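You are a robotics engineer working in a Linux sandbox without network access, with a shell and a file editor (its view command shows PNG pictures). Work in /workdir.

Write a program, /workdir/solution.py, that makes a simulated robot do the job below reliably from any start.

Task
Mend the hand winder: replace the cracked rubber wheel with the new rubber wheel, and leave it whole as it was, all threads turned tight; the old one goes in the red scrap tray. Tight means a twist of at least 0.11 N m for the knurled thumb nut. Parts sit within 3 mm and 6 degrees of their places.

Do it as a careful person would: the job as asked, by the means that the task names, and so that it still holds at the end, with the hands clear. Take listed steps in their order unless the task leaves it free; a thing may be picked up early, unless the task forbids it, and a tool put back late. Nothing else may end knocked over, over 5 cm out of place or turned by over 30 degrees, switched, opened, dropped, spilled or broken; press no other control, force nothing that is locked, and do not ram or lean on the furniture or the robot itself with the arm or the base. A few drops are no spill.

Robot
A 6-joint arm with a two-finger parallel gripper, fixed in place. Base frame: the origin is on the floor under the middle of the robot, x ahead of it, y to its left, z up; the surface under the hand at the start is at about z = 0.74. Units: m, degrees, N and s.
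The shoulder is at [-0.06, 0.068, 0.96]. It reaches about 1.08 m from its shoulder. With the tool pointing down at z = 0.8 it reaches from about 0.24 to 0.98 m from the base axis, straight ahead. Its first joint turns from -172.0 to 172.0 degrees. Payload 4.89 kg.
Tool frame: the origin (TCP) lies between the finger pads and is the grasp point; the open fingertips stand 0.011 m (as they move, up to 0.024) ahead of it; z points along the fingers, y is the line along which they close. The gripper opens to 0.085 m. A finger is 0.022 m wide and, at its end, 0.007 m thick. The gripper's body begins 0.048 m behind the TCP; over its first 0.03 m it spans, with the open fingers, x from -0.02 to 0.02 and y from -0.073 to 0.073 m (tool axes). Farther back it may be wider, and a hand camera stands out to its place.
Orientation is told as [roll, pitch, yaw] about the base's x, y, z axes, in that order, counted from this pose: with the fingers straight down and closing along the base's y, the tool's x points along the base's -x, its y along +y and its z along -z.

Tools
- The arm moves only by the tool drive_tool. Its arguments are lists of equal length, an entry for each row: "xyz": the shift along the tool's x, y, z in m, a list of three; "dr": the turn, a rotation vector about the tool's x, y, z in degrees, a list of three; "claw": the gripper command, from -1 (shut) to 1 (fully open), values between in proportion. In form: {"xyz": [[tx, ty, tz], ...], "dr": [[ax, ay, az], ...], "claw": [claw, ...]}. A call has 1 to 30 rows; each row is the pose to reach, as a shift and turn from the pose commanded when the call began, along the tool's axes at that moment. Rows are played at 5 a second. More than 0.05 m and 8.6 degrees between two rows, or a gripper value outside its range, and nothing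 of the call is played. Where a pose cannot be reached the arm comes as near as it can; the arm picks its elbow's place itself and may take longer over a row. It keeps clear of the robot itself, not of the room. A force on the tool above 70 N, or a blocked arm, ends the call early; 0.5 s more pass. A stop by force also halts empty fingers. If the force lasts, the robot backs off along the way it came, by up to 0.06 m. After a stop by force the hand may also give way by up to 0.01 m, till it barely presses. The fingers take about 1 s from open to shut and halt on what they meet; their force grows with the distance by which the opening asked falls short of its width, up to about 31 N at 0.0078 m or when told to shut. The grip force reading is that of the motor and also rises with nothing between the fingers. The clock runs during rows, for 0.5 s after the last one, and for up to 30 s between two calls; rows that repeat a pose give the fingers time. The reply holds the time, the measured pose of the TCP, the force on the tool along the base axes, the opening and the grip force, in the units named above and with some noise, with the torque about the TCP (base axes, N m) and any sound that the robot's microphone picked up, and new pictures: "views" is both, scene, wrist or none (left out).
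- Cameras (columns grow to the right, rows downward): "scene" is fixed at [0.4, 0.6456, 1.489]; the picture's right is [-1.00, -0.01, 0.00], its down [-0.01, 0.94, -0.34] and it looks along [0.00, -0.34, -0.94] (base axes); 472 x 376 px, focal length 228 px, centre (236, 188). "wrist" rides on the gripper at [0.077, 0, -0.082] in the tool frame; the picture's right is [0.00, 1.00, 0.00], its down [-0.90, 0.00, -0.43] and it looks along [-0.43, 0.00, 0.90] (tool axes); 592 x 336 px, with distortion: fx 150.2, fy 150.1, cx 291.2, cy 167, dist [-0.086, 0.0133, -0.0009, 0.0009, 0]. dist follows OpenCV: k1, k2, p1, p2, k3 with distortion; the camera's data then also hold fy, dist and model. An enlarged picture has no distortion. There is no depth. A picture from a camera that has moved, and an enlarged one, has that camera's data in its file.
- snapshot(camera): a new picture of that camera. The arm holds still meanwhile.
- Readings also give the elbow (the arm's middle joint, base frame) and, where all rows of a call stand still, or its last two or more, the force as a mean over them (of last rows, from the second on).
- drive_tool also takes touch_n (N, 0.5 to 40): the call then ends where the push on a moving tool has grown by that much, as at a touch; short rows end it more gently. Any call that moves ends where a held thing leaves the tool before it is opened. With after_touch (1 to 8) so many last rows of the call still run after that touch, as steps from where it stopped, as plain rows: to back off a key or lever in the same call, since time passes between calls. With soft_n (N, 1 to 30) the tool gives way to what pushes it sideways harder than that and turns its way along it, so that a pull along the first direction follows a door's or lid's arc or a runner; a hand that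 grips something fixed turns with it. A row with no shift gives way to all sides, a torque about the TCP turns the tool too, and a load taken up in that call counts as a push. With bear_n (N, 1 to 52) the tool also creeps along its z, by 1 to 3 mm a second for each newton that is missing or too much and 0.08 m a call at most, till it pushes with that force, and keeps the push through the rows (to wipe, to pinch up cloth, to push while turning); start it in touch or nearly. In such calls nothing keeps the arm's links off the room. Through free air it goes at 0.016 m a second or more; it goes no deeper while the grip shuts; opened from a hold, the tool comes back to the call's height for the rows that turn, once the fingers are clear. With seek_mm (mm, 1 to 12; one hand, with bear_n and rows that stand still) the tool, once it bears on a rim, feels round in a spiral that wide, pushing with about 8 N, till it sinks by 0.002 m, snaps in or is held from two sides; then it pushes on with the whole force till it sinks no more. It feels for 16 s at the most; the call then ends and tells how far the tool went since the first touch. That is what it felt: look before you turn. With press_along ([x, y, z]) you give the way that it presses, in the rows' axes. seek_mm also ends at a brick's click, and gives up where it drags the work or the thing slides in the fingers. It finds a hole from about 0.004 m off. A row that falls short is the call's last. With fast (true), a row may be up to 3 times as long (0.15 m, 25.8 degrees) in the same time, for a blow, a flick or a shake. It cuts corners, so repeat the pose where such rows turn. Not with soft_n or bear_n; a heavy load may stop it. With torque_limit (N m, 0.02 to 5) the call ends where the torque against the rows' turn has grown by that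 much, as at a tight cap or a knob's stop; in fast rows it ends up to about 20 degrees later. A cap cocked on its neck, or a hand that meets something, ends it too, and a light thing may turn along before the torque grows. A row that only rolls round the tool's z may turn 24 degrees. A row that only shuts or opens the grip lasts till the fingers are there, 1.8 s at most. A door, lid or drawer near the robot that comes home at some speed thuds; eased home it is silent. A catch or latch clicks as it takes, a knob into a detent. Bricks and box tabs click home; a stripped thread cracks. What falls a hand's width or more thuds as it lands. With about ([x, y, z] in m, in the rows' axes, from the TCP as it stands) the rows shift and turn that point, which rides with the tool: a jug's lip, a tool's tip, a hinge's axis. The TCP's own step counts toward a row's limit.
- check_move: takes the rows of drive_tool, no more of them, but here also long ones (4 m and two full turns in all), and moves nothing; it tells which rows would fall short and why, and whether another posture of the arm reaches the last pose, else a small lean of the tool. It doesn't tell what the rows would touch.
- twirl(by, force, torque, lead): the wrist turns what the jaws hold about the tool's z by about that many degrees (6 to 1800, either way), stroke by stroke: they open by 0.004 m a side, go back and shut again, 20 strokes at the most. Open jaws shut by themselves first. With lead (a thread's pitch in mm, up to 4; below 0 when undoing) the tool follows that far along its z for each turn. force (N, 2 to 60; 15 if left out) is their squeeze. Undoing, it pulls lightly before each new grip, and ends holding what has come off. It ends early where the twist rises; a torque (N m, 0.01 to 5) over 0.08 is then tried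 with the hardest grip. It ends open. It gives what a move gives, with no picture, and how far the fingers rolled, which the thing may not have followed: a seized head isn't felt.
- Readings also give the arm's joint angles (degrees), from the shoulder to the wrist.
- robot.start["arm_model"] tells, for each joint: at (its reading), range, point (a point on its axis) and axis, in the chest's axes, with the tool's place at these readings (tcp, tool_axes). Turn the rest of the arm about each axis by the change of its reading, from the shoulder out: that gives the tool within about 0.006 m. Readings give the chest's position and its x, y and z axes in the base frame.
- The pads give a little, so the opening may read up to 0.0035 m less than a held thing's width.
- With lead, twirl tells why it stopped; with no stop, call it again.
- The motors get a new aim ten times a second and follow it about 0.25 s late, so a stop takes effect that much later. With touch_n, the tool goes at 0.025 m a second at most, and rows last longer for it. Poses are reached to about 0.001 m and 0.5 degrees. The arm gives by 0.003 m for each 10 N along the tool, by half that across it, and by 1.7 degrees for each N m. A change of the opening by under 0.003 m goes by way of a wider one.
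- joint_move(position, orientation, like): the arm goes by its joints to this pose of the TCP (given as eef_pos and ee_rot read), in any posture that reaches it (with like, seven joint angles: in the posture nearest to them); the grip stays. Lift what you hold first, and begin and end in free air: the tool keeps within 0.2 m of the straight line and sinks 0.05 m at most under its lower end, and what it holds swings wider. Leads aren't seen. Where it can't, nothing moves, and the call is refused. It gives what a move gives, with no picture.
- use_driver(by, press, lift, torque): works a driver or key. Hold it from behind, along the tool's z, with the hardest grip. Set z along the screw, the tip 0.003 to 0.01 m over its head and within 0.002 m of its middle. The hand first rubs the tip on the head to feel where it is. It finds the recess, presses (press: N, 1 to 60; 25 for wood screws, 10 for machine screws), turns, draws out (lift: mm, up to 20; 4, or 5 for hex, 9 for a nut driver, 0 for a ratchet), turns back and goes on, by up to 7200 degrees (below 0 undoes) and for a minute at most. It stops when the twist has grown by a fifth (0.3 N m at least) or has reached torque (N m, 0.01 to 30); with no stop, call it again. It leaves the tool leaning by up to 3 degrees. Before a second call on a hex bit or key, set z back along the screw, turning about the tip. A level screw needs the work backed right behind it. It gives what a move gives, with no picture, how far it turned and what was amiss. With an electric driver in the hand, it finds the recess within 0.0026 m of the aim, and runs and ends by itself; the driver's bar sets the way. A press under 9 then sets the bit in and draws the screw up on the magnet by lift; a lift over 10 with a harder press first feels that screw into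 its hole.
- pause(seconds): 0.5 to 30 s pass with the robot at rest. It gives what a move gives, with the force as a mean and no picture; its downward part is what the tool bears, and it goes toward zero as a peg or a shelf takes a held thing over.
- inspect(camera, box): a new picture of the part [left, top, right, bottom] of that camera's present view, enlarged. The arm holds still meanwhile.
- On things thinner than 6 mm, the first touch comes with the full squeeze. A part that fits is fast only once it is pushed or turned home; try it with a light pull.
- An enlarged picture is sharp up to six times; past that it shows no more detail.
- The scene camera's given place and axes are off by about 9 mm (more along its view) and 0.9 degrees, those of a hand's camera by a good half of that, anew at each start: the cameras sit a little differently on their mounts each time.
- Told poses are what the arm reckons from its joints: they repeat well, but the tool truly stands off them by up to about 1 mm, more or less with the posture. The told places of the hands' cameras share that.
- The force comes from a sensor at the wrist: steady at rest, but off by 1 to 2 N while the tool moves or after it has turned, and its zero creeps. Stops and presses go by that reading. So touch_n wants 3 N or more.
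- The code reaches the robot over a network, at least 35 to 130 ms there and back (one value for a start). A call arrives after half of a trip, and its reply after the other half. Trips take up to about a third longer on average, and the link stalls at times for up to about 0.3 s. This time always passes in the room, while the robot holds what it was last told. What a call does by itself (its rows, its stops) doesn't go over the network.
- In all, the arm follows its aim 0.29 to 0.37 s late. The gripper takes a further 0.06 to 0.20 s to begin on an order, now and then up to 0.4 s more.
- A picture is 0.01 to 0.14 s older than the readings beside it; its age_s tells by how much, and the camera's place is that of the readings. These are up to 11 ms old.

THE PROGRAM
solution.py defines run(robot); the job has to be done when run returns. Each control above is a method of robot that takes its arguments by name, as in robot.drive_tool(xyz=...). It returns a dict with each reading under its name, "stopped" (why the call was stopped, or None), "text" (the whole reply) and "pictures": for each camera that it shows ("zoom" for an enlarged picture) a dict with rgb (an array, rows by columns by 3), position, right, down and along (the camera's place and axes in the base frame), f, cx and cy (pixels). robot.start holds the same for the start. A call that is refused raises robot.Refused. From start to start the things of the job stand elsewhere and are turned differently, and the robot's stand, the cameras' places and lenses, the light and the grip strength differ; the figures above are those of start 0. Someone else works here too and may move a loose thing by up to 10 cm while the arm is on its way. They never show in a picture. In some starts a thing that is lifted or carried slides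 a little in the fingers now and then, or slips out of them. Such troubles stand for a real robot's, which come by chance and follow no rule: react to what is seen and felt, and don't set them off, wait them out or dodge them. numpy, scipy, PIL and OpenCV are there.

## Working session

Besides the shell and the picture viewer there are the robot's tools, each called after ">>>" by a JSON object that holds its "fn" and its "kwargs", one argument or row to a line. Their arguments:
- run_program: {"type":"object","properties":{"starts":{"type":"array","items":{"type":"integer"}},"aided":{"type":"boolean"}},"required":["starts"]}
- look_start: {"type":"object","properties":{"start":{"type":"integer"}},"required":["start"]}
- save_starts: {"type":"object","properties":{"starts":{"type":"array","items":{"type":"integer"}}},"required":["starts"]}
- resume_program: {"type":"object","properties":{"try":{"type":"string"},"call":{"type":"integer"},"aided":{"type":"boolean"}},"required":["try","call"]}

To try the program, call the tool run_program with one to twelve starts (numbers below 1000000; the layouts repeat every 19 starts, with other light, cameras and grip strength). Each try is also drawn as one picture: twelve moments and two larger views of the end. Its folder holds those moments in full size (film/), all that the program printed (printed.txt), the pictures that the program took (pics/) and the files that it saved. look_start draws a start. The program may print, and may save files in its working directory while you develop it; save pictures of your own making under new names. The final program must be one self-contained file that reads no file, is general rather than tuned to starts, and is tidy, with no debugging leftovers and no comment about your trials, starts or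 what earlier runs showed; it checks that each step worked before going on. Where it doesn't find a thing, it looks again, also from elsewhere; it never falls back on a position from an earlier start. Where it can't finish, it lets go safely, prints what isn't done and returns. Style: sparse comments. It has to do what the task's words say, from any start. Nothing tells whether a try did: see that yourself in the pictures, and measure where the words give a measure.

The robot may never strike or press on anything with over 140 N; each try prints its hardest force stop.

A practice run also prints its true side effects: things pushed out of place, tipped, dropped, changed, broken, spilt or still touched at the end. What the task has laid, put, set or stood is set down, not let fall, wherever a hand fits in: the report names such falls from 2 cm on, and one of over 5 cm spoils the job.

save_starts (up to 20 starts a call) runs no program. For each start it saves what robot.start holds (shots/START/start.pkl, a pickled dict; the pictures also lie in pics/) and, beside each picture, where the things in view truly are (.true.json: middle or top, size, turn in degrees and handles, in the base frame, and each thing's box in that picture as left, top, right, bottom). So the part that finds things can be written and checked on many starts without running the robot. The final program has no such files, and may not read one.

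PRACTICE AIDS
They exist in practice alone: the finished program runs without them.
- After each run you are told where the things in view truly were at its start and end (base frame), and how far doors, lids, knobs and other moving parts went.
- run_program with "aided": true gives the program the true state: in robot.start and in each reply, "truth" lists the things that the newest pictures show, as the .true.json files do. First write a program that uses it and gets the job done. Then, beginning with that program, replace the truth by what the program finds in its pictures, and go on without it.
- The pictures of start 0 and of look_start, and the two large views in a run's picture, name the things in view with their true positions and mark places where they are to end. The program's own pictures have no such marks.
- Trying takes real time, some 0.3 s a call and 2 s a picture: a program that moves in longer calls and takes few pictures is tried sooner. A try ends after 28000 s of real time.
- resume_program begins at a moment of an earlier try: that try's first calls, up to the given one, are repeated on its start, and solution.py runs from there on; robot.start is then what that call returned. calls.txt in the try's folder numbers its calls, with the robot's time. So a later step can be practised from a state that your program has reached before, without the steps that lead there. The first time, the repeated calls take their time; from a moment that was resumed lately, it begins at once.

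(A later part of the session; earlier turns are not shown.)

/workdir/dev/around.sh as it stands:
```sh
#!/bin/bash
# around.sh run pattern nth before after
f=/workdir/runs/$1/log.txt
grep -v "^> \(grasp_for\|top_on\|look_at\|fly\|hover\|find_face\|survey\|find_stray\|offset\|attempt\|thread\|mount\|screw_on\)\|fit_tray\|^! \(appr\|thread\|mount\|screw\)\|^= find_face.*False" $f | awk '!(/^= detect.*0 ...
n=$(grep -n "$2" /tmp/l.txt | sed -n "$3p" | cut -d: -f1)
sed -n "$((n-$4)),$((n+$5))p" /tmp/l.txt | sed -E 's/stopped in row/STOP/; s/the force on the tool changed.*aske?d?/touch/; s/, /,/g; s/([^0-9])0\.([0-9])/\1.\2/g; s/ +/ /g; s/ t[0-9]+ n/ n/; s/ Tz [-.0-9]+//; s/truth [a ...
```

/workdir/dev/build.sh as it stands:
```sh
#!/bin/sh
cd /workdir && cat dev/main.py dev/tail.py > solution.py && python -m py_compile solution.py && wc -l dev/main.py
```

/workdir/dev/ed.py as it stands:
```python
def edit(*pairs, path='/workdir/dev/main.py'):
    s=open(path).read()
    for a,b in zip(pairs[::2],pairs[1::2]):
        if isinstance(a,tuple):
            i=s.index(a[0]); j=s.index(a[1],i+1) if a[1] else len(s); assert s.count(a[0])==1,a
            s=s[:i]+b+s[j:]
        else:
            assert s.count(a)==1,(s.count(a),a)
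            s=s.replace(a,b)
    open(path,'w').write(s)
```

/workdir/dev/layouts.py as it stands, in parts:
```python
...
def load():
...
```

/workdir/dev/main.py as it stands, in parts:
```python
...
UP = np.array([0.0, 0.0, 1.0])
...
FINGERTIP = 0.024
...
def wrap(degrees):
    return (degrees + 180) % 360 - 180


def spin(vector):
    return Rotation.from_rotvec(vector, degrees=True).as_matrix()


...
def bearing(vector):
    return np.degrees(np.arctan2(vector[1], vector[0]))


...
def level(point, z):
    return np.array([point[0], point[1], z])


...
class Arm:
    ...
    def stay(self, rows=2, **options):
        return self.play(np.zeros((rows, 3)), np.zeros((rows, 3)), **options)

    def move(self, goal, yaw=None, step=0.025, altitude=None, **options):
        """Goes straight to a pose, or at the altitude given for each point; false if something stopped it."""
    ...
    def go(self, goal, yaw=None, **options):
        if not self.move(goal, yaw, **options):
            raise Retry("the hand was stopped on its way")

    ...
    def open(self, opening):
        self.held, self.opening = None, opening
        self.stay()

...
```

>>> {"fn": "run_program", "kwargs": {
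  "starts": [69,77,81,93,60,83,73,75],
  "aided": true
}}

```text
start 69: the program ran to its end; ended at 518 s after 298 calls; force stops 0; side effects: none; picture: runs/016_start69/film.png
truly, at the start (base frame, m): new rubber wheel middle [0.629, 0.114, 0.746], turned 91.0 degrees; knurled thumb nut middle [0.767, -0.184, 0.788], turned -90.0 degrees; red scrap tray top [0.654, -0.198, 0.744], turned -170.0 degrees; green pattern dial middle [0.685, 0.138, 0.896], turned to -60.0 degrees (shut -60.0, open 60.0); red scrap tray middle [0.654, -0.198, 0.752], turned 10.0 degrees; blue spares tray middle [0.632, -0.018, 0.748], turned -90.0 degrees; winder crank middle [0.767, -0.116, 0.764], turned to 0.0 degrees (shut 0.0, open 360.0); winder reel middle [0.781, -0.249, 0.779], turned 90.0 degrees
truly, at the end (base frame, m): new rubber wheel middle [0.767, -0.184, 0.763], turned 142.0 degrees; brass bobbin middle [0.767, -0.184, 0.775], turned -60.0 degrees; knurled thumb nut middle [0.669, -0.258, 0.747], turned 75.0 degrees; cracked rubber wheel middle [0.661, -0.194, 0.75], turned -10.0 degrees; red scrap tray top [0.654, -0.201, 0.744], turned -168.0 degrees; winder crank middle [0.767, -0.116, 0.764], turned to 0.0 degrees (shut 0.0, open 360.0); winder reel middle [0.781, -0.249, 0.779], turned 90.0 degrees; red scrap tray middle [0.654, -0.201, 0.752], turned 12.0 degrees; green pattern dial middle [0.685, 0.138, 0.896], turned to -60.0 degrees (shut -60.0, open 60.0); blue spares tray middle [0.632, -0.018, 0.748], turned -90.0 degrees; winder leaflet middle [0.946, -0.163, 0.873], turned -87.0 degrees
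truly, parts that move: green pattern dial turns from -60 (shut) to 60 (open) degrees: -60 at the start, -60 to -60 on the way, -60 at the end; winder crank turns from 0 (shut) to 360 (open) degrees: 0 at the start, 0 to 0 on the way, 0 at the end; cream lifter lever turns from 0 (shut) to 55 (open) degrees: 0 at the start, 0 to 0 on the way, 0 at the end; red trip lever slides from 0 (shut) to 36 (open) mm: 0 at the start, 0 to 0 on the way, 0 at the end
Trying again: the thumb nut left the fingers.
Trying again: the cracked wheel left the fingers.
Trying again: the fingers met something over the cracked wheel.
Trying again: the fingers met something over the cracked wheel.
Trying again: the fingers met something over the cracked wheel.
Trying again: the cracked wheel left the fingers.
1, in lengthwise
    view, plan, change = self.changes(part)
                         ~~~~~~~~~~~~^^^^^^
  File "solution.py", line 1184, in g
    r = f(*a, **k)
  File "solution.py", line 757, in changes
    change[apart(now.points, view.slide(top - UP * 0.005, now.points[0, 0, 2])) < 0.018] = 0
                             ~~~~~~~~~~^^^^^^^^^^^^^^^^^^^^^^^^^^^^^^^^^^^^^^^
  File "solution.py", line 122, in slide
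    return self.origin + ray * (z - self.origin[2]) / ray[2]
                                                      ~~~^^^
IndexError: index 2 is out of bounds for axis 0 with size 1

start 77: the program ran to its end; ended at 504 s after 282 calls; force stops 0; side effects: none; picture: runs/016_start77/film.png
truly, at the start (base frame, m): knurled thumb nut middle [0.717, -0.334, 0.788], turned -90.0 degrees; red scrap tray top [0.602, -0.361, 0.744], turned -26.0 degrees
truly, at the end (base frame, m): new rubber wheel middle [0.717, -0.334, 0.763], turned -121.0 degrees; brass bobbin middle [0.626, -0.398, 0.75], turned -109.0 degrees; knurled thumb nut middle [0.621, -0.266, 0.747], turned 12.0 degrees; cracked rubber wheel middle [0.604, -0.362, 0.75], turned -90.0 degrees; red scrap tray top [0.603, -0.362, 0.744], turned -25.0 degrees; winder reel middle [0.731, -0.399, 0.779], turned 90.0 degrees; red scrap tray middle [0.603, -0.362, 0.752], turned 155.0 degrees; winder crank middle [0.717, -0.266, 0.764], turned to -0.5 degrees (shut 0.0, open 360.0); blue spares tray middle [0.582, -0.168, 0.748], turned -90.0 degrees; green pattern dial middle [0.635, -0.012, 0.896], turned to -60.0 degrees (shut -60.0, open 60.0); winder leaflet middle [0.912, -0.291, 0.873], turned -86.0 degrees
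truly, parts that move: green pattern dial turns from -60 (shut) to 60 (open) degrees: -60 at the start, -60 to -60 on the way, -60 at the end; winder crank turns from 0 (shut) to 360 (open) degrees: 0 at the start, -0.5 to 0 on the way, -0.5 at the end; cream lifter lever turns from 0 (shut) to 55 (open) degrees: 0 at the start, 0 to 0 on the way, 0 at the end
Trying again: the new wheel left the fingers.
Trying again: the new wheel left the fingers.
Trying again: the bobbin left the fingers.
Trying again: the fingers met something over the bobbin.
Trying again: the fingers met something over the bobbin.
Trying again: the fingers met something over the bobbin.
Trying again: the fingers met something over the bobbin.
Trying again: the fingers met something over the bobbin.
Trying again: the fingers met something over the bobbin.
Trying again: the fingers met something over the bobbin.
Trying again: the fingers met something over the bobbin.
Trying again: the fingers met something over the bobbin.
Stopped: it failed too often. Not done: refit the bobbin, turn the thumb nut tight, check the scrap tray.

start 81: the program ran to its end; ended at 225 s after 136 calls; force stops 0; side effects: none; picture: runs/016_start81/film.png
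truly, at the start (base frame, m): new rubber wheel middle [0.292, 0.522, 0.75], turned 115.0 degrees; knurled thumb nut middle [0.484, 0.617, 0.788], turned 0.0 degrees; red scrap tray top [0.465, 0.48, 0.744], turned -126.0 degrees; green pattern dial middle [0.163, 0.535, 0.896], turned to -60.0 degrees (shut -60.0, open 60.0); cream lifter lever middle [0.038, 0.576, 0.893], turned to 0.0 degrees (shut 0.0, open 55.0); blue spares tray middle [0.267, 0.509, 0.748], turned 8.0 degrees
truly, at the end (base frame, m): new rubber wheel middle [0.292, 0.522, 0.75], turned 115.0 degrees; brass bobbin middle [0.484, 0.617, 0.775], turned 0.0 degrees; knurled thumb nut middle [0.49, 0.588, 0.759], turned -63.0 degrees; cracked rubber wheel middle [0.484, 0.617, 0.763], turned 0.0 degrees; red scrap tray top [0.465, 0.48, 0.744], turned -126.0 degrees; green pattern dial middle [0.163, 0.535, 0.896], turned to -60.0 degrees (shut -60.0, open 60.0); winder crank middle [0.416, 0.617, 0.764], turned to 0.0 degrees (shut 0.0, open 360.0); winder reel middle [0.55, 0.631, 0.779], turned -180.0 degrees; red scrap tray middle [0.465, 0.48, 0.752], turned 54.0 degrees; winder leaflet middle [0.441, 0.788, 0.873], turned -7.0 degrees; blue spares tray middle [0.267, 0.509, 0.748], turned 8.0 degrees; cream lifter lever middle [0.038, 0.576, 0.893], turned to 0.0 degrees (shut 0.0, open 55.0)
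truly, parts that move: green pattern dial turns from -60 (shut) to 60 (open) degrees: -60 at the start, -60 to -60 on the way, -60 at the end; cream lifter lever turns from 0 (shut) to 55 (open) degrees: 0 at the start, 0 to 0 on the way, 0 at the end; winder crank turns from 0 (shut) to 360 (open) degrees: 0 at the start, 0 to 0 on the way, 0 at the end
Trying again: the thumb nut left the fingers.
1, in lengthwise
    view, plan, change = self.changes(part)
                         ~~~~~~~~~~~~^^^^^^
  File "solution.py", line 1184, in g
    r = f(*a, **k)
  File "solution.py", line 757, in changes
    change[apart(now.points, view.slide(top - UP * 0.005, now.points[0, 0, 2])) < 0.018] = 0
                             ~~~~~~~~~~^^^^^^^^^^^^^^^^^^^^^^^^^^^^^^^^^^^^^^^
  File "solution.py", line 122, in slide
    return self.origin + ray * (z - self.origin[2]) / ray[2]
                                                      ~~~^^^
IndexError: index 2 is out of bounds for axis 0 with size 1

start 93: the program ran to its end; ended at 558 s after 325 calls; force stops 0; side effects: none; picture: runs/016_start93/film.png
truly, at the start (base frame, m): new rubber wheel middle [0.31, 0.678, 0.746], turned 86.0 degrees; brass bobbin middle [0.334, 0.617, 0.775], turned 0.0 degrees; knurled thumb nut middle [0.334, 0.617, 0.788], turned 0.0 degrees; cracked rubber wheel middle [0.334, 0.617, 0.763], turned 0.0 degrees; red scrap tray top [0.464, 0.482, 0.744], turned 180.0 degrees; red scrap tray middle [0.464, 0.482, 0.752], turned 0.0 degrees; winder reel middle [0.4, 0.631, 0.779], turned 180.0 degrees; blue spares tray middle [0.169, 0.482, 0.748], turned 0.0 degrees
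truly, at the end (base frame, m): knurled thumb nut middle [0.334, 0.617, 0.789], turned 112.0 degrees; cracked rubber wheel middle [0.466, 0.484, 0.75], turned -58.0 degrees; red scrap tray top [0.464, 0.482, 0.744], turned 180.0 degrees; red scrap tray middle [0.464, 0.482, 0.752], turned 0.0 degrees; winder reel middle [0.4, 0.631, 0.779], turned 180.0 degrees; winder crank middle [0.266, 0.617, 0.764], turned to 0.0 degrees (shut 0.0, open 360.0); winder leaflet middle [0.338, 0.824, 0.873], turned 1.0 degrees; blue spares tray middle [0.169, 0.482, 0.748], turned 0.0 degrees
truly, parts that move: winder crank turns from 0 (shut) to 360 (open) degrees: 0 at the start, 0 to 0 on the way, 0 at the end; green pattern dial turns from -60 (shut) to 60 (open) degrees: -60 at the start, -60 to -60 on the way, -60 at the end; cream lifter lever turns from 0 (shut) to 55 (open) degrees: 0 at the start, 0 to 0 on the way, 0 at the end
Trying again: the thumb nut left the fingers.
The winder is mended.

start 60: the program ran to its end; ended at 261 s after 149 calls; force stops 0; side effects: none; picture: runs/016_start60/film.png
truly, at the start (base frame, m): new rubber wheel middle [0.38, 0.353, 0.746], turned -57.0 degrees; brass bobbin middle [0.584, 0.667, 0.775], turned 0.0 degrees; knurled thumb nut middle [0.584, 0.667, 0.788], turned 0.0 degrees; red scrap tray top [0.714, 0.532, 0.744], turned 180.0 degrees; green pattern dial middle [0.263, 0.585, 0.896], turned to -60.0 degrees (shut -60.0, open 60.0); cream lifter lever middle [0.138, 0.626, 0.893], turned to 0.0 degrees (shut 0.0, open 55.0); blue spares tray middle [0.419, 0.532, 0.748], turned 0.0 degrees; winder crank middle [0.516, 0.667, 0.764], turned to 0.0 degrees (shut 0.0, open 360.0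)
truly, at the end (base frame, m): new rubber wheel middle [0.38, 0.353, 0.746], turned -57.0 degrees; brass bobbin middle [0.198, 0.209, 0.753], turned 43.0 degrees; knurled thumb nut middle [0.585, 0.591, 0.747], turned 107.0 degrees; cracked rubber wheel middle [0.584, 0.667, 0.763], turned 0.0 degrees; red scrap tray top [0.714, 0.532, 0.744], turned 180.0 degrees; green pattern dial middle [0.263, 0.585, 0.896], turned to -60.0 degrees (shut -60.0, open 60.0); winder crank middle [0.516, 0.667, 0.764], turned to 0.0 degrees (shut 0.0, open 360.0); winder reel middle [0.65, 0.681, 0.779], turned 180.0 degrees; blue spares tray middle [0.419, 0.532, 0.748], turned 0.0 degrees; winder leaflet middle [0.61, 0.855, 0.873], turned 6.0 degrees; red scrap tray middle [0.714, 0.532, 0.752], turned 0.0 degrees; cream lifter lever middle [0.138, 0.626, 0.893], turned to 0.0 degrees (shut 0.0, open 55.0)
truly, parts that move: green pattern dial turns from -60 (shut) to 60 (open) degrees: -60 at the start, -60 to -60 on the way, -60 at the end; cream lifter lever turns from 0 (shut) to 55 (open) degrees: 0 at the start, 0 to 0 on the way, 0 at the end; winder crank turns from 0 (shut) to 360 (open) degrees: 0 at the start, 0 to 0 on the way, 0 at the end
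Trying again: the thumb nut left the fingers.
Trying again: the bobbin left the fingers.
2, in find_stray
    view, plan, change = self.changes(part)
                         ~~~~~~~~~~~~^^^^^^
  File "solution.py", line 1184, in g
    r = f(*a, **k)
  File "solution.py", line 757, in changes
    change[apart(now.points, view.slide(top - UP * 0.005, now.points[0, 0, 2])) < 0.018] = 0
                             ~~~~~~~~~~^^^^^^^^^^^^^^^^^^^^^^^^^^^^^^^^^^^^^^^
  File "solution.py", line 122, in slide
    return self.origin + ray * (z - self.origin[2]) / ray[2]
                                                      ~~~^^^
IndexError: index 2 is out of bounds for axis 0 with size 1

start 83: the program ran to its end; ended at 637 s after 386 calls; force stops 0; side effects: none; picture: runs/016_start83/film.png
truly, at the start (base frame, m): new rubber wheel middle [0.531, 0.499, 0.746], turned 31.0 degrees; knurled thumb nut middle [0.534, 0.667, 0.788], turned 0.0 degrees; red scrap tray top [0.664, 0.532, 0.744], turned 180.0 degrees; red trip lever middle [-0.006, 0.683, 0.872], slid to 0.0 (shut 0.0, open 0.036); green pattern dial middle [0.213, 0.585, 0.896], turned to -60.0 degrees (shut -60.0, open 60.0)
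truly, at the end (base frame, m): knurled thumb nut middle [0.534, 0.667, 0.789], turned 98.0 degrees; cracked rubber wheel middle [0.668, 0.531, 0.75], turned -58.0 degrees; red scrap tray top [0.664, 0.532, 0.744], turned 180.0 degrees; red scrap tray middle [0.664, 0.532, 0.752], turned 0.0 degrees; winder reel middle [0.6, 0.681, 0.779], turned 180.0 degrees; winder crank middle [0.466, 0.667, 0.764], turned to 0.0 degrees (shut 0.0, open 360.0); winder leaflet middle [0.563, 0.847, 0.873], turned 3.0 degrees; blue spares tray middle [0.369, 0.532, 0.748], turned 0.0 degrees
truly, parts that move: red trip lever slides from 0 (shut) to 36 (open) mm: 0 at the start, 0 to 0 on the way, 0 at the end; green pattern dial turns from -60 (shut) to 60 (open) degrees: -60 at the start, -60 to -60 on the way, -60 at the end; winder crank turns from 0 (shut) to 360 (open) degrees: 0 at the start, 0 to 0 on the way, 0 at the end; cream lifter lever turns from 0 (shut) to 55 (open) degrees: 0 at the start, 0 to 0 on the way, 0 at the end
Trying again: the new wheel left the fingers.
Trying again: the fingers missed the bobbin.
Trying again: the bobbin left the fingers.
Trying again: the bobbin left the fingers.
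The winder is mended.

start 73: the program ran to its end; ended at 282 s after 161 calls; force stops 0; side effects: none; picture: runs/016_start73/film.png
truly, at the start (base frame, m): new rubber wheel middle [0.458, 0.503, 0.746], turned 115.0 degrees; knurled thumb nut middle [0.434, 0.667, 0.788], turned 0.0 degrees; red scrap tray top [0.564, 0.532, 0.744], turned 180.0 degrees; cream lifter lever middle [-0.012, 0.626, 0.893], turned to 0.0 degrees (shut 0.0, open 55.0); green pattern dial middle [0.113, 0.585, 0.896], turned to -60.0 degrees (shut -60.0, open 60.0); red trip lever middle [-0.106, 0.683, 0.872], slid to 0.0 (shut 0.0, open 0.036)
truly, at the end (base frame, m): new rubber wheel middle [0.458, 0.503, 0.746], turned 115.0 degrees; brass bobbin middle [0.372, 0.578, 0.753], turned 7.0 degrees; knurled thumb nut middle [0.435, 0.586, 0.747], turned 108.0 degrees; cracked rubber wheel middle [0.434, 0.667, 0.763], turned 0.0 degrees; red scrap tray top [0.564, 0.532, 0.744], turned 180.0 degrees; winder crank middle [0.366, 0.667, 0.764], turned to 0.0 degrees (shut 0.0, open 360.0); green pattern dial middle [0.113, 0.585, 0.896], turned to -60.0 degrees (shut -60.0, open 60.0); winder reel middle [0.5, 0.681, 0.779], turned 180.0 degrees; blue spares tray middle [0.269, 0.532, 0.748], turned 0.0 degrees; winder leaflet middle [0.406, 0.863, 0.873], turned 0.0 degrees; red scrap tray middle [0.564, 0.532, 0.752], turned 0.0 degrees; cream lifter lever middle [-0.012, 0.626, 0.893], turned to 0.0 degrees (shut 0.0, open 55.0)
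truly, parts that move: cream lifter lever turns from 0 (shut) to 55 (open) degrees: 0 at the start, 0 to 0 on the way, 0 at the end; green pattern dial turns from -60 (shut) to 60 (open) degrees: -60 at the start, -60 to -60 on the way, -60 at the end; red trip lever slides from 0 (shut) to 36 (open) mm: 0 at the start, 0 to 0 on the way, 0 at the end; spare machine foot holder slides from 0 (shut) to 9 (open) mm: 0 at the start, 0 to 0 on the way, 0 at the end; winder crank turns from 0 (shut) to 360 (open) degrees: 0 at the start, 0 to 0 on the way, 0 at the end
Trying again: the thumb nut left the fingers.
Trying again: the thumb nut left the fingers.
Trying again: the bobbin left the fingers.
2, in find_stray
    view, plan, change = self.changes(part)
                         ~~~~~~~~~~~~^^^^^^
  File "solution.py", line 1184, in g
    r = f(*a, **k)
  File "solution.py", line 757, in changes
    change[apart(now.points, view.slide(top - UP * 0.005, now.points[0, 0, 2])) < 0.018] = 0
                             ~~~~~~~~~~^^^^^^^^^^^^^^^^^^^^^^^^^^^^^^^^^^^^^^^
  File "solution.py", line 122, in slide
    return self.origin + ray * (z - self.origin[2]) / ray[2]
                                                      ~~~^^^
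IndexError: index 2 is out of bounds for axis 0 with size 1

start 75: the program ran to its end; ended at 324 s after 210 calls; force stops 0; side effects: none; picture: runs/016_start75/film.png
truly, at the start (base frame, m): red scrap tray top [0.438, 0.49, 0.744], turned 2.0 degrees; cream lifter lever middle [0.038, 0.576, 0.893], turned to 0.0 degrees (shut 0.0, open 55.0); green pattern dial middle [0.163, 0.535, 0.896], turned to -60.0 degrees (shut -60.0, open 60.0); blue spares tray middle [0.319, 0.482, 0.748], turned 0.0 degrees; winder crank middle [0.416, 0.617, 0.764], turned to 0.0 degrees (shut 0.0, open 360.0)
truly, at the end (base frame, m): new rubber wheel middle [0.484, 0.617, 0.763], turned 82.0 degrees; brass bobbin middle [0.484, 0.617, 0.775], turned 0.0 degrees; knurled thumb nut middle [0.517, 0.461, 0.747], turned -111.0 degrees; cracked rubber wheel middle [0.437, 0.493, 0.75], turned -54.0 degrees; red scrap tray top [0.438, 0.49, 0.744], turned 2.0 degrees; green pattern dial middle [0.163, 0.535, 0.896], turned to -60.0 degrees (shut -60.0, open 60.0); winder crank middle [0.416, 0.617, 0.764], turned to 0.0 degrees (shut 0.0, open 360.0); red scrap tray middle [0.438, 0.49, 0.752], turned -178.0 degrees; winder reel middle [0.55, 0.631, 0.779], turned -180.0 degrees; blue spares tray middle [0.319, 0.482, 0.748], turned 0.0 degrees; winder leaflet middle [0.511, 0.807, 0.873], turned -4.0 degrees; cream lifter lever middle [0.038, 0.576, 0.893], turned to 0.0 degrees (shut 0.0, open 55.0)
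truly, parts that move: cream lifter lever turns from 0 (shut) to 55 (open) degrees: 0 at the start, 0 to 0 on the way, 0 at the end; green pattern dial turns from -60 (shut) to 60 (open) degrees: -60 at the start, -60 to -60 on the way, -60 at the end; winder crank turns from 0 (shut) to 360 (open) degrees: 0 at the start, 0 to 0 on the way, 0 at the end
Trying again: the thumb nut left the fingers.
2, in find_stray
    view, plan, change = self.changes(part)
                         ~~~~~~~~~~~~^^^^^^
  File "solution.py", line 1184, in g
    r = f(*a, **k)
  File "solution.py", line 757, in changes
    change[apart(now.points, view.slide(top - UP * 0.005, now.points[0, 0, 2])) < 0.018] = 0
                             ~~~~~~~~~~^^^^^^^^^^^^^^^^^^^^^^^^^^^^^^^^^^^^^^^
  File "solution.py", line 122, in slide
    return self.origin + ray * (z - self.origin[2]) / ray[2]
                                                      ~~~^^^
IndexError: index 2 is out of bounds for axis 0 with size 1
```

```bash
cd /workdir && python - <<'E'
import sys; sys.path.insert(0,'dev')
from ed import edit
edit("self.before = plan, [self.bench.loose[part]]","self.before = plan, self.bench.loose[part]")
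E
sh dev/build.sh; bash dev/around.sh 016_start77 "DROP bobbin" 1 3 75
```

```text
1144 dev/main.py
 #208 n1 [.5653,-.4568,.7652] [-.1,.0,-89.7] F [-.6,-.2,.1] w .0248 
 #209 n4 [.5652,-.457,.7952] [-.1,.0,-89.7] F [-.7,-.4,-.8] w .0248 
 bin [.565,-.457,.776] tilt 0 yaw -119.0
DROP bobbin
 #210 n9 [.6623,-.3771,.8198] [.3,.1,-89.7] F [-.3,-.3,-.8] w .0429 the held thing left the tool 
 bin [.625,-.397,.75] tilt 180 yaw -110.0
! hover([.717,-.333,.7402],-89.49) Retry('the bobbin left the fingers')
> recover(bobbin)
 #211 n2 [.6623,-.3771,.8199] [.3,.1,-89.7] F [-.5,-.1,-.4] w .0348 
 #212 n4 [.6624,-.3774,.8527] [-.2,-.1,-89.7] F [-.4,-.7,-.5] w .0348 
> search(bobbin,[.6623,-.3771,.7519])
 #213 n2 [.6624,-.3774,.8527] [-.2,-.1,-89.7] F [-.6,-.5,-.7] w .0853 
 #214 n9 [.6624,-.3775,1.0798] [-.2,-.1,-89.7] F [-.5,-.1,-.4] w .0853 
 #215 n14 [.6624,-.3774,1.0802] [.0,.0,.7] F [1.9,.5,.0] w .0853 
= detect(view217,bobbin,[.6623,-.3771,.7519],.125,.0006) -> (.9062,[.6251,-.3968,.7519])
= find_face(bobbin,[.6623,-.3771,.7519],.3) -> True
> pick_up(bobbin)
= grasp_for(bobbin,[.6247,-.3966,.7559],(0,14,-14)) -> (26.93,0,.032)
 #218 n2 [.6625,-.3773,1.0802] [.0,.0,.6] F [1.9,.3,.1] w .0316 
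> approach([.6247,-.3966,.7559],(26.93,0,.032))
 #219 n5 [.6249,-.3964,1.0807] [.1,-.2,26.9] F [3.2,.6,-.2] w .0316 
 #220 n11 [.6255,-.3966,.8513] [.2,-.1,26.8] F [2.8,.4,-.1] w .0316 
= detect(view221,bobbin,[.6247,-.3966,.7559],.045,.0004) -> (.9194,[.625,-.3964,.7559])
= look_at(bobbin) -> True
 #222 n18 [.6247,-.3967,.7877] [.1,-.1,26.8] F [-1.0,.9,1.4] w .0316 {5} STOP 16: touch 
! pick_up(bobbin) Retry('the fingers met something over the bobbin')
> recover(bobbin)
 #223 n2 [.6248,-.3967,.7877] [.1,-.1,26.8] F [.0,-.3,-.6] w .0356 
 #224 n7 [.6246,-.3964,.8519] [.1,-.1,26.8] F [-.3,.3,-.8] w .0356 
> pick_up(bobbin)
= grasp_for(bobbin,[.625,-.3964,.7559],(0,14,-14)) -> (-153,0,.032)
 #225 n2 [.6245,-.3963,.852] [-.4,-.1,26.8] F [-.3,.1,-.6] w .0316 
> approach([.625,-.3964,.7559],(-153,0,.032))
 #226 n7 [.6246,-.3965,.852] [-.3,-.2,-63.0] F [-2.4,-.3,-.4] w .0316 
 #227 n7 [.6246,-.3964,.8519] [.0,-.3,-152.7] F [-4.2,-.8,-.5] w .0316 
= detect(view228,bobbin,[.625,-.3964,.7559],.045,.0004) -> (.9135,[.6236,-.3969,.7559])
= look_at(bobbin) -> True
 #229 n18 [.6245,-.397,.7877] [.1,-.3,-152.7] F [-.2,.5,1.5] w .0316 {5} STOP 16: touch 
! pick_up(bobbin) Retry('the fingers met something over the bobbin')
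> recover(bobbin)
 #230 n2 [.6245,-.397,.7876] [.1,-.3,-152.7] F [.0,.2,.5] w .0356 
 #231 n7 [.624,-.3967,.8519] [.2,.3,-152.6] F [-.1,.2,-.2] w .0356 
> pick_up(bobbin)
= grasp_for(bobbin,[.6236,-.3969,.7559],(0,14,-14)) -> (-81.15,0,.032)
 #232 n2 [.624,-.3967,.8519] [.2,.3,-152.7] F [.1,.0,-.1] w .0316 
> approach([.6236,-.3969,.7559],(-81.15,0,.032))
 #233 n6 [.624,-.3966,.852] [.1,.1,-81.4] F [1.0,.1,-.2] w .0316 
= detect(view234,bobbin,[.6236,-.3969,.7559],.045,.0004) -> (.936,[.6243,-.3971,.7559])
= look_at(bobbin) -> True
 #235 n18 [.6244,-.3968,.7877] [.0,.1,-81.4] F [-.1,-.3,1.4] w .0316 {5} STOP 16: touch 
! pick_up(bobbin) Retry('the fingers met something over the bobbin')
> recover(bobbin)
 #236 n2 [.6244,-.3968,.7876] [.0,.1,-81.4] F [-.1,-.1,.7] w .0348 
 #237 n7 [.6244,-.3966,.8519] [.0,.1,-81.4] F [.5,.5,.3] w .0348 
> pick_up(bobbin)
= grasp_for(bobbin,[.6243,-.3971,.7559],(0,14,-14)) -> (95.88,0,.032)
 #238 n2 [.6244,-.3966,.8518] [.0,.1,-81.4] F [.2,.2,.6] w .0316 
> approach([.6243,-.3971,.7559],(95.88,0,.032))
 #239 n11 [.6245,-.3965,.8519] [.0,-.1,95.8] F [4.7,.7,.3] w .0316 
= detect(view240,bobbin,[.6243,-.3971,.7559],.045,.0004) -> (.92,[.6247,-.396,.7559])
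= look_at(bobbin) -> True
 #241 n18 [.6245,-.3965,.7877] [.0,.0,95.7] F [.4,-.1,1.3] w .0316 {5} STOP 16: touch 
! pick_up(bobbin) Retry('the fingers met something over the bobbin')
> recover(bobbin)
 #242 n2 [.6245,-.3964,.7877] [.0,.0,95.7] F [.5,.1,.5] w .0348 
 #243 n7 [.6242,-.3957,.8522] [.0,.0,95.7] F [-.1,.0,.1] w .0348 
> pick_up(bobbin)
= grasp_for(bobbin,[.6247,-.396,.7559],(0,14,-14)) -> (-69.04,-14,.032)
 #244 n2 [.6242,-.3957,.8521] [.0,.0,95.7] F [-.1,.3,.0] w .0316 
> approach([.6247,-.396,.7559],(-69.04,-14,.032))
 #245 n4 [.6058,-.348,.852] [.0,.0,95.7] F [.3,-.4,.5] w .0316 
 #246 n11 [.6058,-.3481,.852] [-.1,-.2,-68.9] F [-4.5,-.7,.1] w .0316 
 #247 n3 [.616,-.3739,.8523] [.1,-14.1,-68.7] F [.1,.7,-.8] w .0316 {8} 
= detect(view248,bobbin,[.6247,-.396,.7559],.045,.0004) -> (.9439,[.6246,-.3977,.7559])
= look_at(bobbin) -> True
 #249 n19 [.6222,-.391,.7854] [.2,-14.1,-68.7] F [-.2,.1,1.5] w .0316 {5} STOP 17: touch 
 bin [.625,-.398,.75] tilt 180 yaw -110.0
 ray [.603,-.361,.752] tilt 0 yaw 154.0
! pick_up(bobbin) Retry('the fingers met something over the bobbin')
```

```bash
cd /workdir && bash dev/around.sh 016_start69 "DROP cracked" 1 3 70; ls runs/016_start77/film | head -20
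```

```text
 eel [.767,-.183,.813] tilt 1 yaw -90.0
= grasp_for(cracked wheel,[.656,-.1973,.7558]) -> (-89.1,0,.044)
> approach([.656,-.1973,.7558],(-89.1,0,.044))
DROP cracked wheel
 #147 n11 [.6561,-.1975,.8566] [.3,.1,-89.1] F [.6,.0,-.3] w .0425 the held thing left the tool ['thud']
 eel [.662,-.196,.75] tilt 0 yaw -90.0
! hover([.656,-.1973,.9091],-89.1) Retry('the cracked wheel left the fingers')
! scrap(cracked wheel) Retry('the cracked wheel left the fingers')
> recover(cracked wheel)
 #148 n2 [.6561,-.1974,.8566] [.3,.1,-89.1] F [.4,-.2,.0] w .0403 
> search(cracked wheel,[.6561,-.1975,.7518])
 #149 n2 [.6561,-.1974,.8566] [.3,.1,-89.1] F [.7,.1,-.2] w .0851 
 #150 n9 [.6558,-.1969,1.0799] [-.2,-.1,-89.1] F [.3,.0,-.5] w .0851 
 #151 n13 [.6563,-.1973,1.0799] [-.1,.0,.7] F [3.6,-.7,3.6] w .0851 
= detect(view153,cracked wheel,[.6561,-.1975,.7518],.125,.0006) -> (.7001,[.6626,-.1966,.7518])
= find_face(cracked wheel,[.6561,-.1975,.7518],.3) -> True
> scrap(cracked wheel)
> pick_up(cracked wheel)
= grasp_for(cracked wheel,[.6618,-.1966,.7558],(0,14,-14)) -> (-55.09,0,.044)
 #162 n2 [.6563,-.1973,1.0799] [-.1,.0,.7] F [3.6,-.9,3.1] w .0445 
> approach([.6618,-.1966,.7558],(-55.09,0,.044))
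 #163 n9 [.6612,-.1971,1.0795] [.1,.0,-55.0] F [1.3,.2,1.2] w .0445 
 #164 n11 [.6619,-.1965,.8516] [.1,.0,-55.0] F [1.1,.4,1.7] w .0445 
= detect(view165,cracked wheel,[.6618,-.1966,.7558],.045,.0004) -> (.8094,[.6617,-.1961,.7558])
= look_at(cracked wheel) -> True
 #166 n18 [.6618,-.1959,.7776] [.1,.0,-55.0] F [.2,-.4,.8] w .0445 {5} STOP 17: touch 
 eel [.637,-.212,.75] tilt 0 yaw -88.0
! pick_up(cracked wheel) Retry('the fingers met something over the cracked wheel')
! scrap(cracked wheel) Retry('the fingers met something over the cracked wheel')
> recover(cracked wheel)
 #167 n2 [.6618,-.1963,.7785] [.0,.0,-55.4] F [.5,-1.1,1.0] w .04 
 #168 n8 [.6616,-.1959,.852] [.0,.0,-55.5] F [-.1,-.7,-1.2] w .04 
> scrap(cracked wheel)
> pick_up(cracked wheel)
= grasp_for(cracked wheel,[.6617,-.1961,.7558],(0,14,-14)) -> (-103.1,0,.044)
 #169 n2 [.6616,-.1958,.852] [.0,.0,-55.5] F [-.2,-.3,-.7] w .0439 
> approach([.6617,-.1961,.7558],(-103.1,0,.044))
 #170 n5 [.6616,-.1958,.852] [.0,.0,-103.1] F [-1.8,.5,-2.9] w .0439 
= detect(view171,cracked wheel,[.6617,-.1961,.7558],.045,.0004) -> (.8024,[.6363,-.212,.7558])
= look_at(cracked wheel) -> True
= grasp_for(cracked wheel,[.6363,-.212,.7558],(0,14,-14)) -> (-168.2,0,.037)
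 #172 n2 [.6616,-.1958,.852] [.0,.0,-103.1] F [-1.8,.4,-2.8] w .0367 
> approach([.6363,-.212,.7558],(-168.2,0,.037))
 #173 n3 [.6365,-.2119,.8522] [.0,.0,-103.1] F [-1.1,.6,-2.0] w .0367 
 #174 n6 [.6365,-.2118,.8521] [.0,.0,-168.3] F [-2.0,1.0,-3.2] w .0367 
= detect(view175,cracked wheel,[.6363,-.212,.7558],.045,.0004) -> (.8565,[.636,-.2118,.7558])
= look_at(cracked wheel) -> True
 #176 n18 [.6366,-.2115,.7771] [.0,.0,-168.2] F [-.9,-.5,.2] w .0367 {5} STOP 17: touch 
 eel [.637,-.213,.75] tilt 0 yaw -88.0
 ray [.654,-.198,.752] tilt 0 yaw 11.0
! pick_up(cracked wheel) Retry('the fingers met something over the cracked wheel')
! scrap(cracked wheel) Retry('the fingers met something over the cracked wheel')
> recover(cracked wheel)
 #177 n2 [.636,-.2121,.7782] [.0,.0,-168.2] F [-.1,-.4,-.3] w .04 
 eel [.637,-.214,.75] tilt 0 yaw -87.0
 ray [.654,-.199,.752] tilt 0 yaw 11.0
 #178 n8 [.636,-.2119,.8521] [.0,.0,-168.2] F [-.6,-.3,-.5] w .04 
> scrap(cracked wheel)
> pick_up(cracked wheel)
= grasp_for(cracked wheel,[.636,-.2118,.7558],(0,14,-14)) -> (11.81,0,.037)
 #179 n2 [.636,-.2119,.8521] [.0,.0,-168.2] F [-.5,-.1,-.4] w .0367 
> approach([.636,-.2118,.7558],(11.81,0,.037))
 #180 n7 [.6359,-.2119,.8521] [.0,-.1,-78.3] F [1.0,-.7,2.0] w .0373 
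 #181 n7 [.6358,-.212,.8527] [-.2,.3,11.7] F [5.1,-2.4,5.6] w .0367 
= detect(view182,cracked wheel,[.636,-.2118,.7558],.045,.0004) -> (.8345,[.6366,-.2138,.7558])
= look_at(cracked wheel) -> True
 #183 n18 [.6366,-.2135,.7777] [-.2,.3,11.6] F [.4,.3,-.3] w .0367 {5} STOP 18: touch 
 nut [.668,-.256,.747] tilt 180 yaw 76.0
 eel [.637,-.215,.75] tilt 0 yaw -87.0
 ray [.654,-.2,.752] tilt 0 yaw 11.0
! pick_up(cracked wheel) Retry('the fingers met something over the cracked wheel')
! scrap(cracked wheel) Retry('the fingers met something over the cracked wheel')
> recover(cracked wheel)
 #184 n2 [.6366,-.2134,.7778] [-.2,.3,11.6] F [.0,.5,-.1] w .04 
00_0s.png
01_24s.png
02_53s.png
03_76s.png
04_99s.png
05_129s.png
06_173s.png
07_218s.png
08_273s.png
09_340s.png
10_423s.png
11_504s.png
```

```bash
cd /workdir && cat dev/vw.py; ls runs/016_start69/pics | sed -n 1,80p | tr '\n' ' '; python - <<'E'
import json,glob
for f in sorted(glob.glob('shots/0/*.true.json')+glob.glob('shots/0/pics/*.true.json'))[:2]:
    for t in json.load(open(f)) if isinstance(json.load(open(f)),list) else json.load(open(f)).get('things',[]):
        if 'tray' in t['name'] or 'wheel' in t['name']: print(t)
E
```

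```text
import sys,pickle,cv2,numpy as np,glob
sys.path.insert(0,'/workdir/dev')
from main import *
from data import grid
KEY={NUT:'knur',BOBBIN:'bras',OLD_WHEEL:'crac',NEW_WHEEL:'new '}
BYNAME={p.name:p for p in KEY}
def views(run):
    return pickle.load(open(f'/workdir/runs/{run}/views.pkl','rb'))
def view(r):
    p=dict(r['picture']); p['rgb']=cv2.imdecode(p['rgb'],-1)
    return View(p,r['tool'],r['error'])
def truth(r,part):
    for t in r['picture'].get('truth') or []:
        if t['name'][:4]==KEY[part] and 'centre' in t: return t
def crop(r,c,half=.028,size=200,label=''):
    v=view(r); ray=np.array(c)-v.origin; ray/=np.linalg.norm(ray)
    x=np.cross(v.axes[:,1],ray); x/=np.linalg.norm(x); a=np.array([x,np.cross(ray,x),ray]).T
    im=np.uint8(np.clip(v.sample(lattice(half,2*half/size)@a.T+c)[0]*1.25,0,255))[:size,:size,::-1].copy()
    cv2.putText(im,label,(2,12),0,.42,(0,255,255),1)
    return im
000_scene.json 000_scene.png 000_wrist.json 000_wrist.png 001_wrist.json 001_wrist.png 002_zoom.json 002_zoom.png 004_wrist.json 004_wrist.png 005_zoom.json 005_zoom.png 006_zoom.json 006_zoom.png 007_wrist.json 007_wrist.png 009_wrist.json 009_wrist.png 012_zoom.json 012_zoom.png 015_zoom.json 015_zoom.png 018_zoom.json 018_zoom.png 021_zoom.json 021_zoom.png 029_zoom.json 029_zoom.png 036_zoom.json 036_zoom.png 039_wrist.json 039_wrist.png 040_zoom.json 040_zoom.png 041_zoom.json 041_zoom.png 042_zoom.json 042_zoom.png 043_zoom.json 043_zoom.png 044_zoom.json 044_zoom.png 050_zoom.json 050_zoom.png 141_wrist.json 141_wrist.png 142_zoom.json 142_zoom.png 143_zoom.json 143_zoom.png 144_zoom.json 144_zoom.png 145_zoom.json 145_zoom.png 146_zoom.json 146_zoom.png 147_zoom.json 147_zoom.png 148_zoom.json 148_zoom.png 149_zoom.json 149_zoom.png 150_zoom.json 150_zoom.png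 155_zoom.json 155_zoom.png 168_zoom.json 168_zoom.png 172_zoom.json 172_zoom.png 184_wrist.json 184_wrist.png 185_zoom.json 185_zoom.png 186_zoom.json 186_zoom.png 187_zoom.json 187_zoom.png 188_zoom.json 188_zoom.png {'name': 'new rubber wheel', 'centre': [0.386, 0.558, 0.746], 'size': [0.03, 0.03, 0.012], 'yaw': -47.0, 'tilt': 0, 'foot_top_z': [0.74, 0.752], 'box': [235, 238, 245, 248]}
{'name': 'red scrap tray', 'top': [0.503, 0.5, 0.744], 'size': [0.1, 0.08], 'yaw': -82.0}
{'name': 'blue spares tray', 'centre': [0.369, 0.482, 0.748], 'size': [0.1, 0.085, 0.016], 'yaw': 0.0, 'tilt': 0, 'foot_top_z': [0.74, 0.756], 'box': [230, 206, 261, 233]}
{'name': 'new rubber wheel', 'centre': [0.386, 0.558, 0.746], 'size': [0.03, 0.03, 0.012], 'yaw': -47.0, 'tilt': 0, 'foot_top_z': [0.74, 0.752], 'box': [318, 192, 328, 200]}
{'name': 'red scrap tray', 'top': [0.503, 0.5, 0.744], 'size': [0.1, 0.08], 'yaw': -82.0}
{'name': 'blue spares tray', 'centre': [0.369, 0.482, 0.748], 'size': [0.1, 0.085, 0.016], 'yaw': 0.0, 'tilt': 0, 'foot_top_z': [0.74, 0.756], 'box': [286, 178, 315, 205]}
```

```bash
cd /workdir && sed -n 218,224p runs/016_start77/calls.txt | cut -c1-150; cat > dev/exp.py <<'E'


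def tr(arm, robot):
    r = robot.snapshot(camera='wrist')
    return {t['name'][:4]: (t['centre'], t.get('yaw'), t.get('tilt')) for t in r['truth'] if 'centre' in t and t['name'][:4] in ('bras', 'red ', 'crac')}


def run(robot):
    class A(Arm):
        def __init__(s, robot):
            s.robot, s.reading = robot, robot.drive_tool(xyz=[[0,0,0]], dr=[[0,0,0]], claw=[-1])
            s.aim = s.position, s.axes; s.opening = 0; s.lean = 0; s.held = None
    arm = A(robot)
    arm.open(0)
    T = tr(arm, robot); print(T)
    top = np.array(T['bras'][0]) + UP * 0.006
    c = np.array(T['red '][0]); ty = T['red '][1]
    way = spin(UP * ty) @ [0.003, -0.02, 0]
    if (c - top) @ way < 0: way = spin(UP * ty) @ [0.003, 0.02, 0]
    print('way', way)
    arm.go(level(top, 0.82), wrap(ty + 180))
    arm.move(top + UP * (FINGERTIP - 0.004), step=0.004, touch_n=3)
    print(arm.position, arm.reading['ft_force'])
    arm.move(arm.position + way, step=0.003, bear_n=3)
    print(arm.position, arm.reading['ft_force'], arm.reading['stopped'])
    arm.go(level(arm.position, 0.85))
    T = tr(arm, robot); print(T)
    # finger profile
    e = spin(UP * ty) @ [1, 0, 0]
    if e[0] > 0: e = -e
    yaw = wrap(bearing(e) - 90)
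    p = c + e * 0.036
    arm.go(level(p, 0.85), yaw)
    for k, d in enumerate((2, 5, 8, 11, 14, 18)):
        arm.go(level(p, 0.764 - d / 1000 + FINGERTIP), step=0.005, touch_n=5)
        q = c + e * (0.052 + 0.004 * k)
        arm.go(level(q, arm.aim[0][2]), step=0.003)
        at = arm.position
        p = q - e * 0.01
        arm.go(level(p, arm.aim[0][2]), step=0.003)
        arm.go(level(p, 0.85))
        T = tr(arm, robot)
        print(d, at, T['red '], 'tcp from tray centre', (at - T['red '][0]) @ e)
E
cat dev/main.py dev/exp.py > solution.py
```

```text
218 389.1 s drive_tool
219 390.9 s drive_tool
220 393.8 s drive_tool
221 393.8 s inspect
222 397.5 s drive_tool
223 398.6 s drive_tool
224 400.8 s drive_tool
```

>>> {"fn": "resume_program", "kwargs": {
  "try": "016_start77",
  "call": 220,
  "aided": true
}}

```text
start 77: the program ran to its end; ended at 465 s after 39 calls; force stops 0; side effects: none; picture: runs/017_start77/film.png
truly, at the start (base frame, m): knurled thumb nut middle [0.717, -0.334, 0.788], turned -90.0 degrees; red scrap tray top [0.602, -0.361, 0.744], turned -26.0 degrees
truly, at the end (base frame, m): new rubber wheel middle [0.717, -0.334, 0.763], turned -121.0 degrees; brass bobbin middle [0.597, -0.383, 0.75], turned -107.0 degrees; knurled thumb nut middle [0.621, -0.266, 0.747], turned 12.0 degrees; cracked rubber wheel middle [0.574, -0.347, 0.75], turned -89.0 degrees; red scrap tray top [0.573, -0.347, 0.744], turned -25.0 degrees; red scrap tray middle [0.573, -0.347, 0.752], turned 155.0 degrees; blue spares tray middle [0.582, -0.168, 0.748], turned -90.0 degrees; winder crank middle [0.717, -0.266, 0.764], turned to -0.5 degrees (shut 0.0, open 360.0); winder reel middle [0.731, -0.399, 0.779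], turned 90.0 degrees; green pattern dial middle [0.635, -0.012, 0.896], turned to -60.0 degrees (shut -60.0, open 60.0); winder leaflet middle [0.912, -0.291, 0.873], turned -86.0 degrees
truly, parts that move: green pattern dial turns from -60 (shut) to 60 (open) degrees: -60 at the start, -60 to -60 on the way, -60 at the end; winder crank turns from 0 (shut) to 360 (open) degrees: 0 at the start, -0.5 to 0 on the way, -0.5 at the end; cream lifter lever turns from 0 (shut) to 55 (open) degrees: 0 at the start, 0 to 0 on the way, 0 at the end
{'bras': ([0.625, -0.397, 0.75], -110.0, 180), 'crac': ([0.603, -0.361, 0.75], -90.0, 0), 'red ': ([0.602, -0.361, 0.752], 154.0, 0)}
way [0.00607104 0.01929099 0.        ]
[ 0.6247 -0.3968  0.7795] [0.3, 0.2, 1.0]
[ 0.6311 -0.3772  0.7786] [0.1, 0.4, 0.0] None
{'bras': ([0.625, -0.397, 0.75], -109.0, 180), 'crac': ([0.603, -0.361, 0.75], -90.0, 0), 'red ': ([0.602, -0.361, 0.752], 154.0, 0)}
2 [ 0.5559 -0.3383  0.7872] ([0.599, -0.359, 0.752], 154.0, 0) tcp from tray centre 0.047812306134028024
5 [ 0.5513 -0.3369  0.7828] ([0.593, -0.357, 0.752], 154.0, 0) tcp from tray centre 0.046290971781135684
8 [ 0.5486 -0.3349  0.7813] ([0.586, -0.353, 0.752], 154.0, 0) tcp from tray centre 0.04154941508847114
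11 [ 0.5448 -0.3335  0.7785] ([0.581, -0.351, 0.752], 154.0, 0) tcp from tray centre 0.04020783954483869
14 [ 0.5415 -0.331   0.7739] ([0.577, -0.349, 0.752], 155.0, 0) tcp from tray centre 0.03979786928582378
18 [ 0.5375 -0.3298  0.7699] ([0.573, -0.347, 0.752], 155.0, 0) tcp from tray centre 0.039447172368392534
```

```bash
cd /workdir && python - <<'E'
s=open('dev/exp.py').read()
i=s.index("    arm.go(level(top, 0.82)")
s=s[:i]+'''    way = way / np.linalg.norm(way)
    for force, turn in ((5, 180), (10, 90)):
        arm.go(level(top + way * 0.003, 0.82), wrap(ty + turn))
        arm.move(top + way * 0.003 + UP * (FINGERTIP - 0.004), step=0.004, touch_n=3)
        print(arm.position, arm.reading['ft_force'])
        arm.stay(4, bear_n=force)
        print(arm.position, arm.reading['ft_force'])
        for _ in range(2):
            arm.move(arm.position + way * 0.005, step=0.002, bear_n=force)
            print(arm.position, arm.reading['ft_force'], arm.reading['stopped'])
        arm.go(level(arm.position, 0.85))
        T = tr(arm, robot); print(T)
        top = np.array(T['bras'][0]) + UP * 0.006
'''
open('dev/exp.py','w').write(s)
E
cat dev/main.py dev/exp.py > solution.py
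```

```text
(no output)
```

>>> {"fn": "resume_program", "kwargs": {
  "try": "016_start77",
  "call": 220,
  "aided": true
}}

```text
start 77: the program ran to its end; ended at 421 s after 17 calls; force stops 0; side effects: none; picture: runs/018_start77/film.png
truly, at the start (base frame, m): knurled thumb nut middle [0.717, -0.334, 0.788], turned -90.0 degrees; red scrap tray top [0.602, -0.361, 0.744], turned -26.0 degrees
truly, at the end (base frame, m): new rubber wheel middle [0.717, -0.334, 0.763], turned -121.0 degrees; brass bobbin middle [0.625, -0.396, 0.75], turned -109.0 degrees; knurled thumb nut middle [0.621, -0.266, 0.747], turned 12.0 degrees; cracked rubber wheel middle [0.604, -0.36, 0.75], turned -90.0 degrees; red scrap tray top [0.603, -0.36, 0.744], turned -25.0 degrees; red scrap tray middle [0.603, -0.36, 0.752], turned 155.0 degrees; winder reel middle [0.731, -0.399, 0.779], turned 90.0 degrees; winder crank middle [0.717, -0.266, 0.764], turned to -0.5 degrees (shut 0.0, open 360.0); blue spares tray middle [0.582, -0.168, 0.748], turned -90.0 degrees; winder leaflet middle [0.912, -0.291, 0.873], turned -86.0 degrees; green pattern dial middle [0.635, -0.012, 0.896], turned to -60.0 degrees (shut -60.0, open 60.0)
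truly, parts that move: winder crank turns from 0 (shut) to 360 (open) degrees: -0.5 at the start, -0.5 to -0.5 on the way, -0.5 at the end; green pattern dial turns from -60 (shut) to 60 (open) degrees: -60 at the start, -60 to -60 on the way, -60 at the end
{'bras': ([0.625, -0.397, 0.75], -110.0, 180), 'crac': ([0.603, -0.361, 0.75], -90.0, 0), 'red ': ([0.602, -0.361, 0.752], 154.0, 0)}
way [0.00607104 0.01929099 0.        ]
[ 0.6252 -0.3942  0.7795] [0.2, 0.5, 1.5]
[ 0.6253 -0.3943  0.7795] [-0.3, 1.1, 4.9]
[ 0.6264 -0.3902  0.7798] [-0.8, -1.6, 4.3] None
[ 0.6282 -0.3859  0.78  ] [-1.3, -1.5, 4.8] None
{'bras': ([0.625, -0.397, 0.75], -110.0, 180), 'crac': ([0.603, -0.361, 0.75], -90.0, 0), 'red ': ([0.603, -0.361, 0.752], 154.0, 0)}
[ 0.6255 -0.3938  0.7796] [0.4, -0.6, 1.1]
[ 0.6256 -0.3939  0.7796] [-1.3, 1.2, 8.9]
[ 0.6265 -0.3921  0.7796] [-3.2, -5.6, 9.8] None
[ 0.6282 -0.3878  0.7796] [-3.0, -5.3, 9.6] None
{'bras': ([0.625, -0.396, 0.75], -109.0, 180), 'crac': ([0.604, -0.36, 0.75], -90.0, 0), 'red ': ([0.603, -0.36, 0.752], 155.0, 0)}
```

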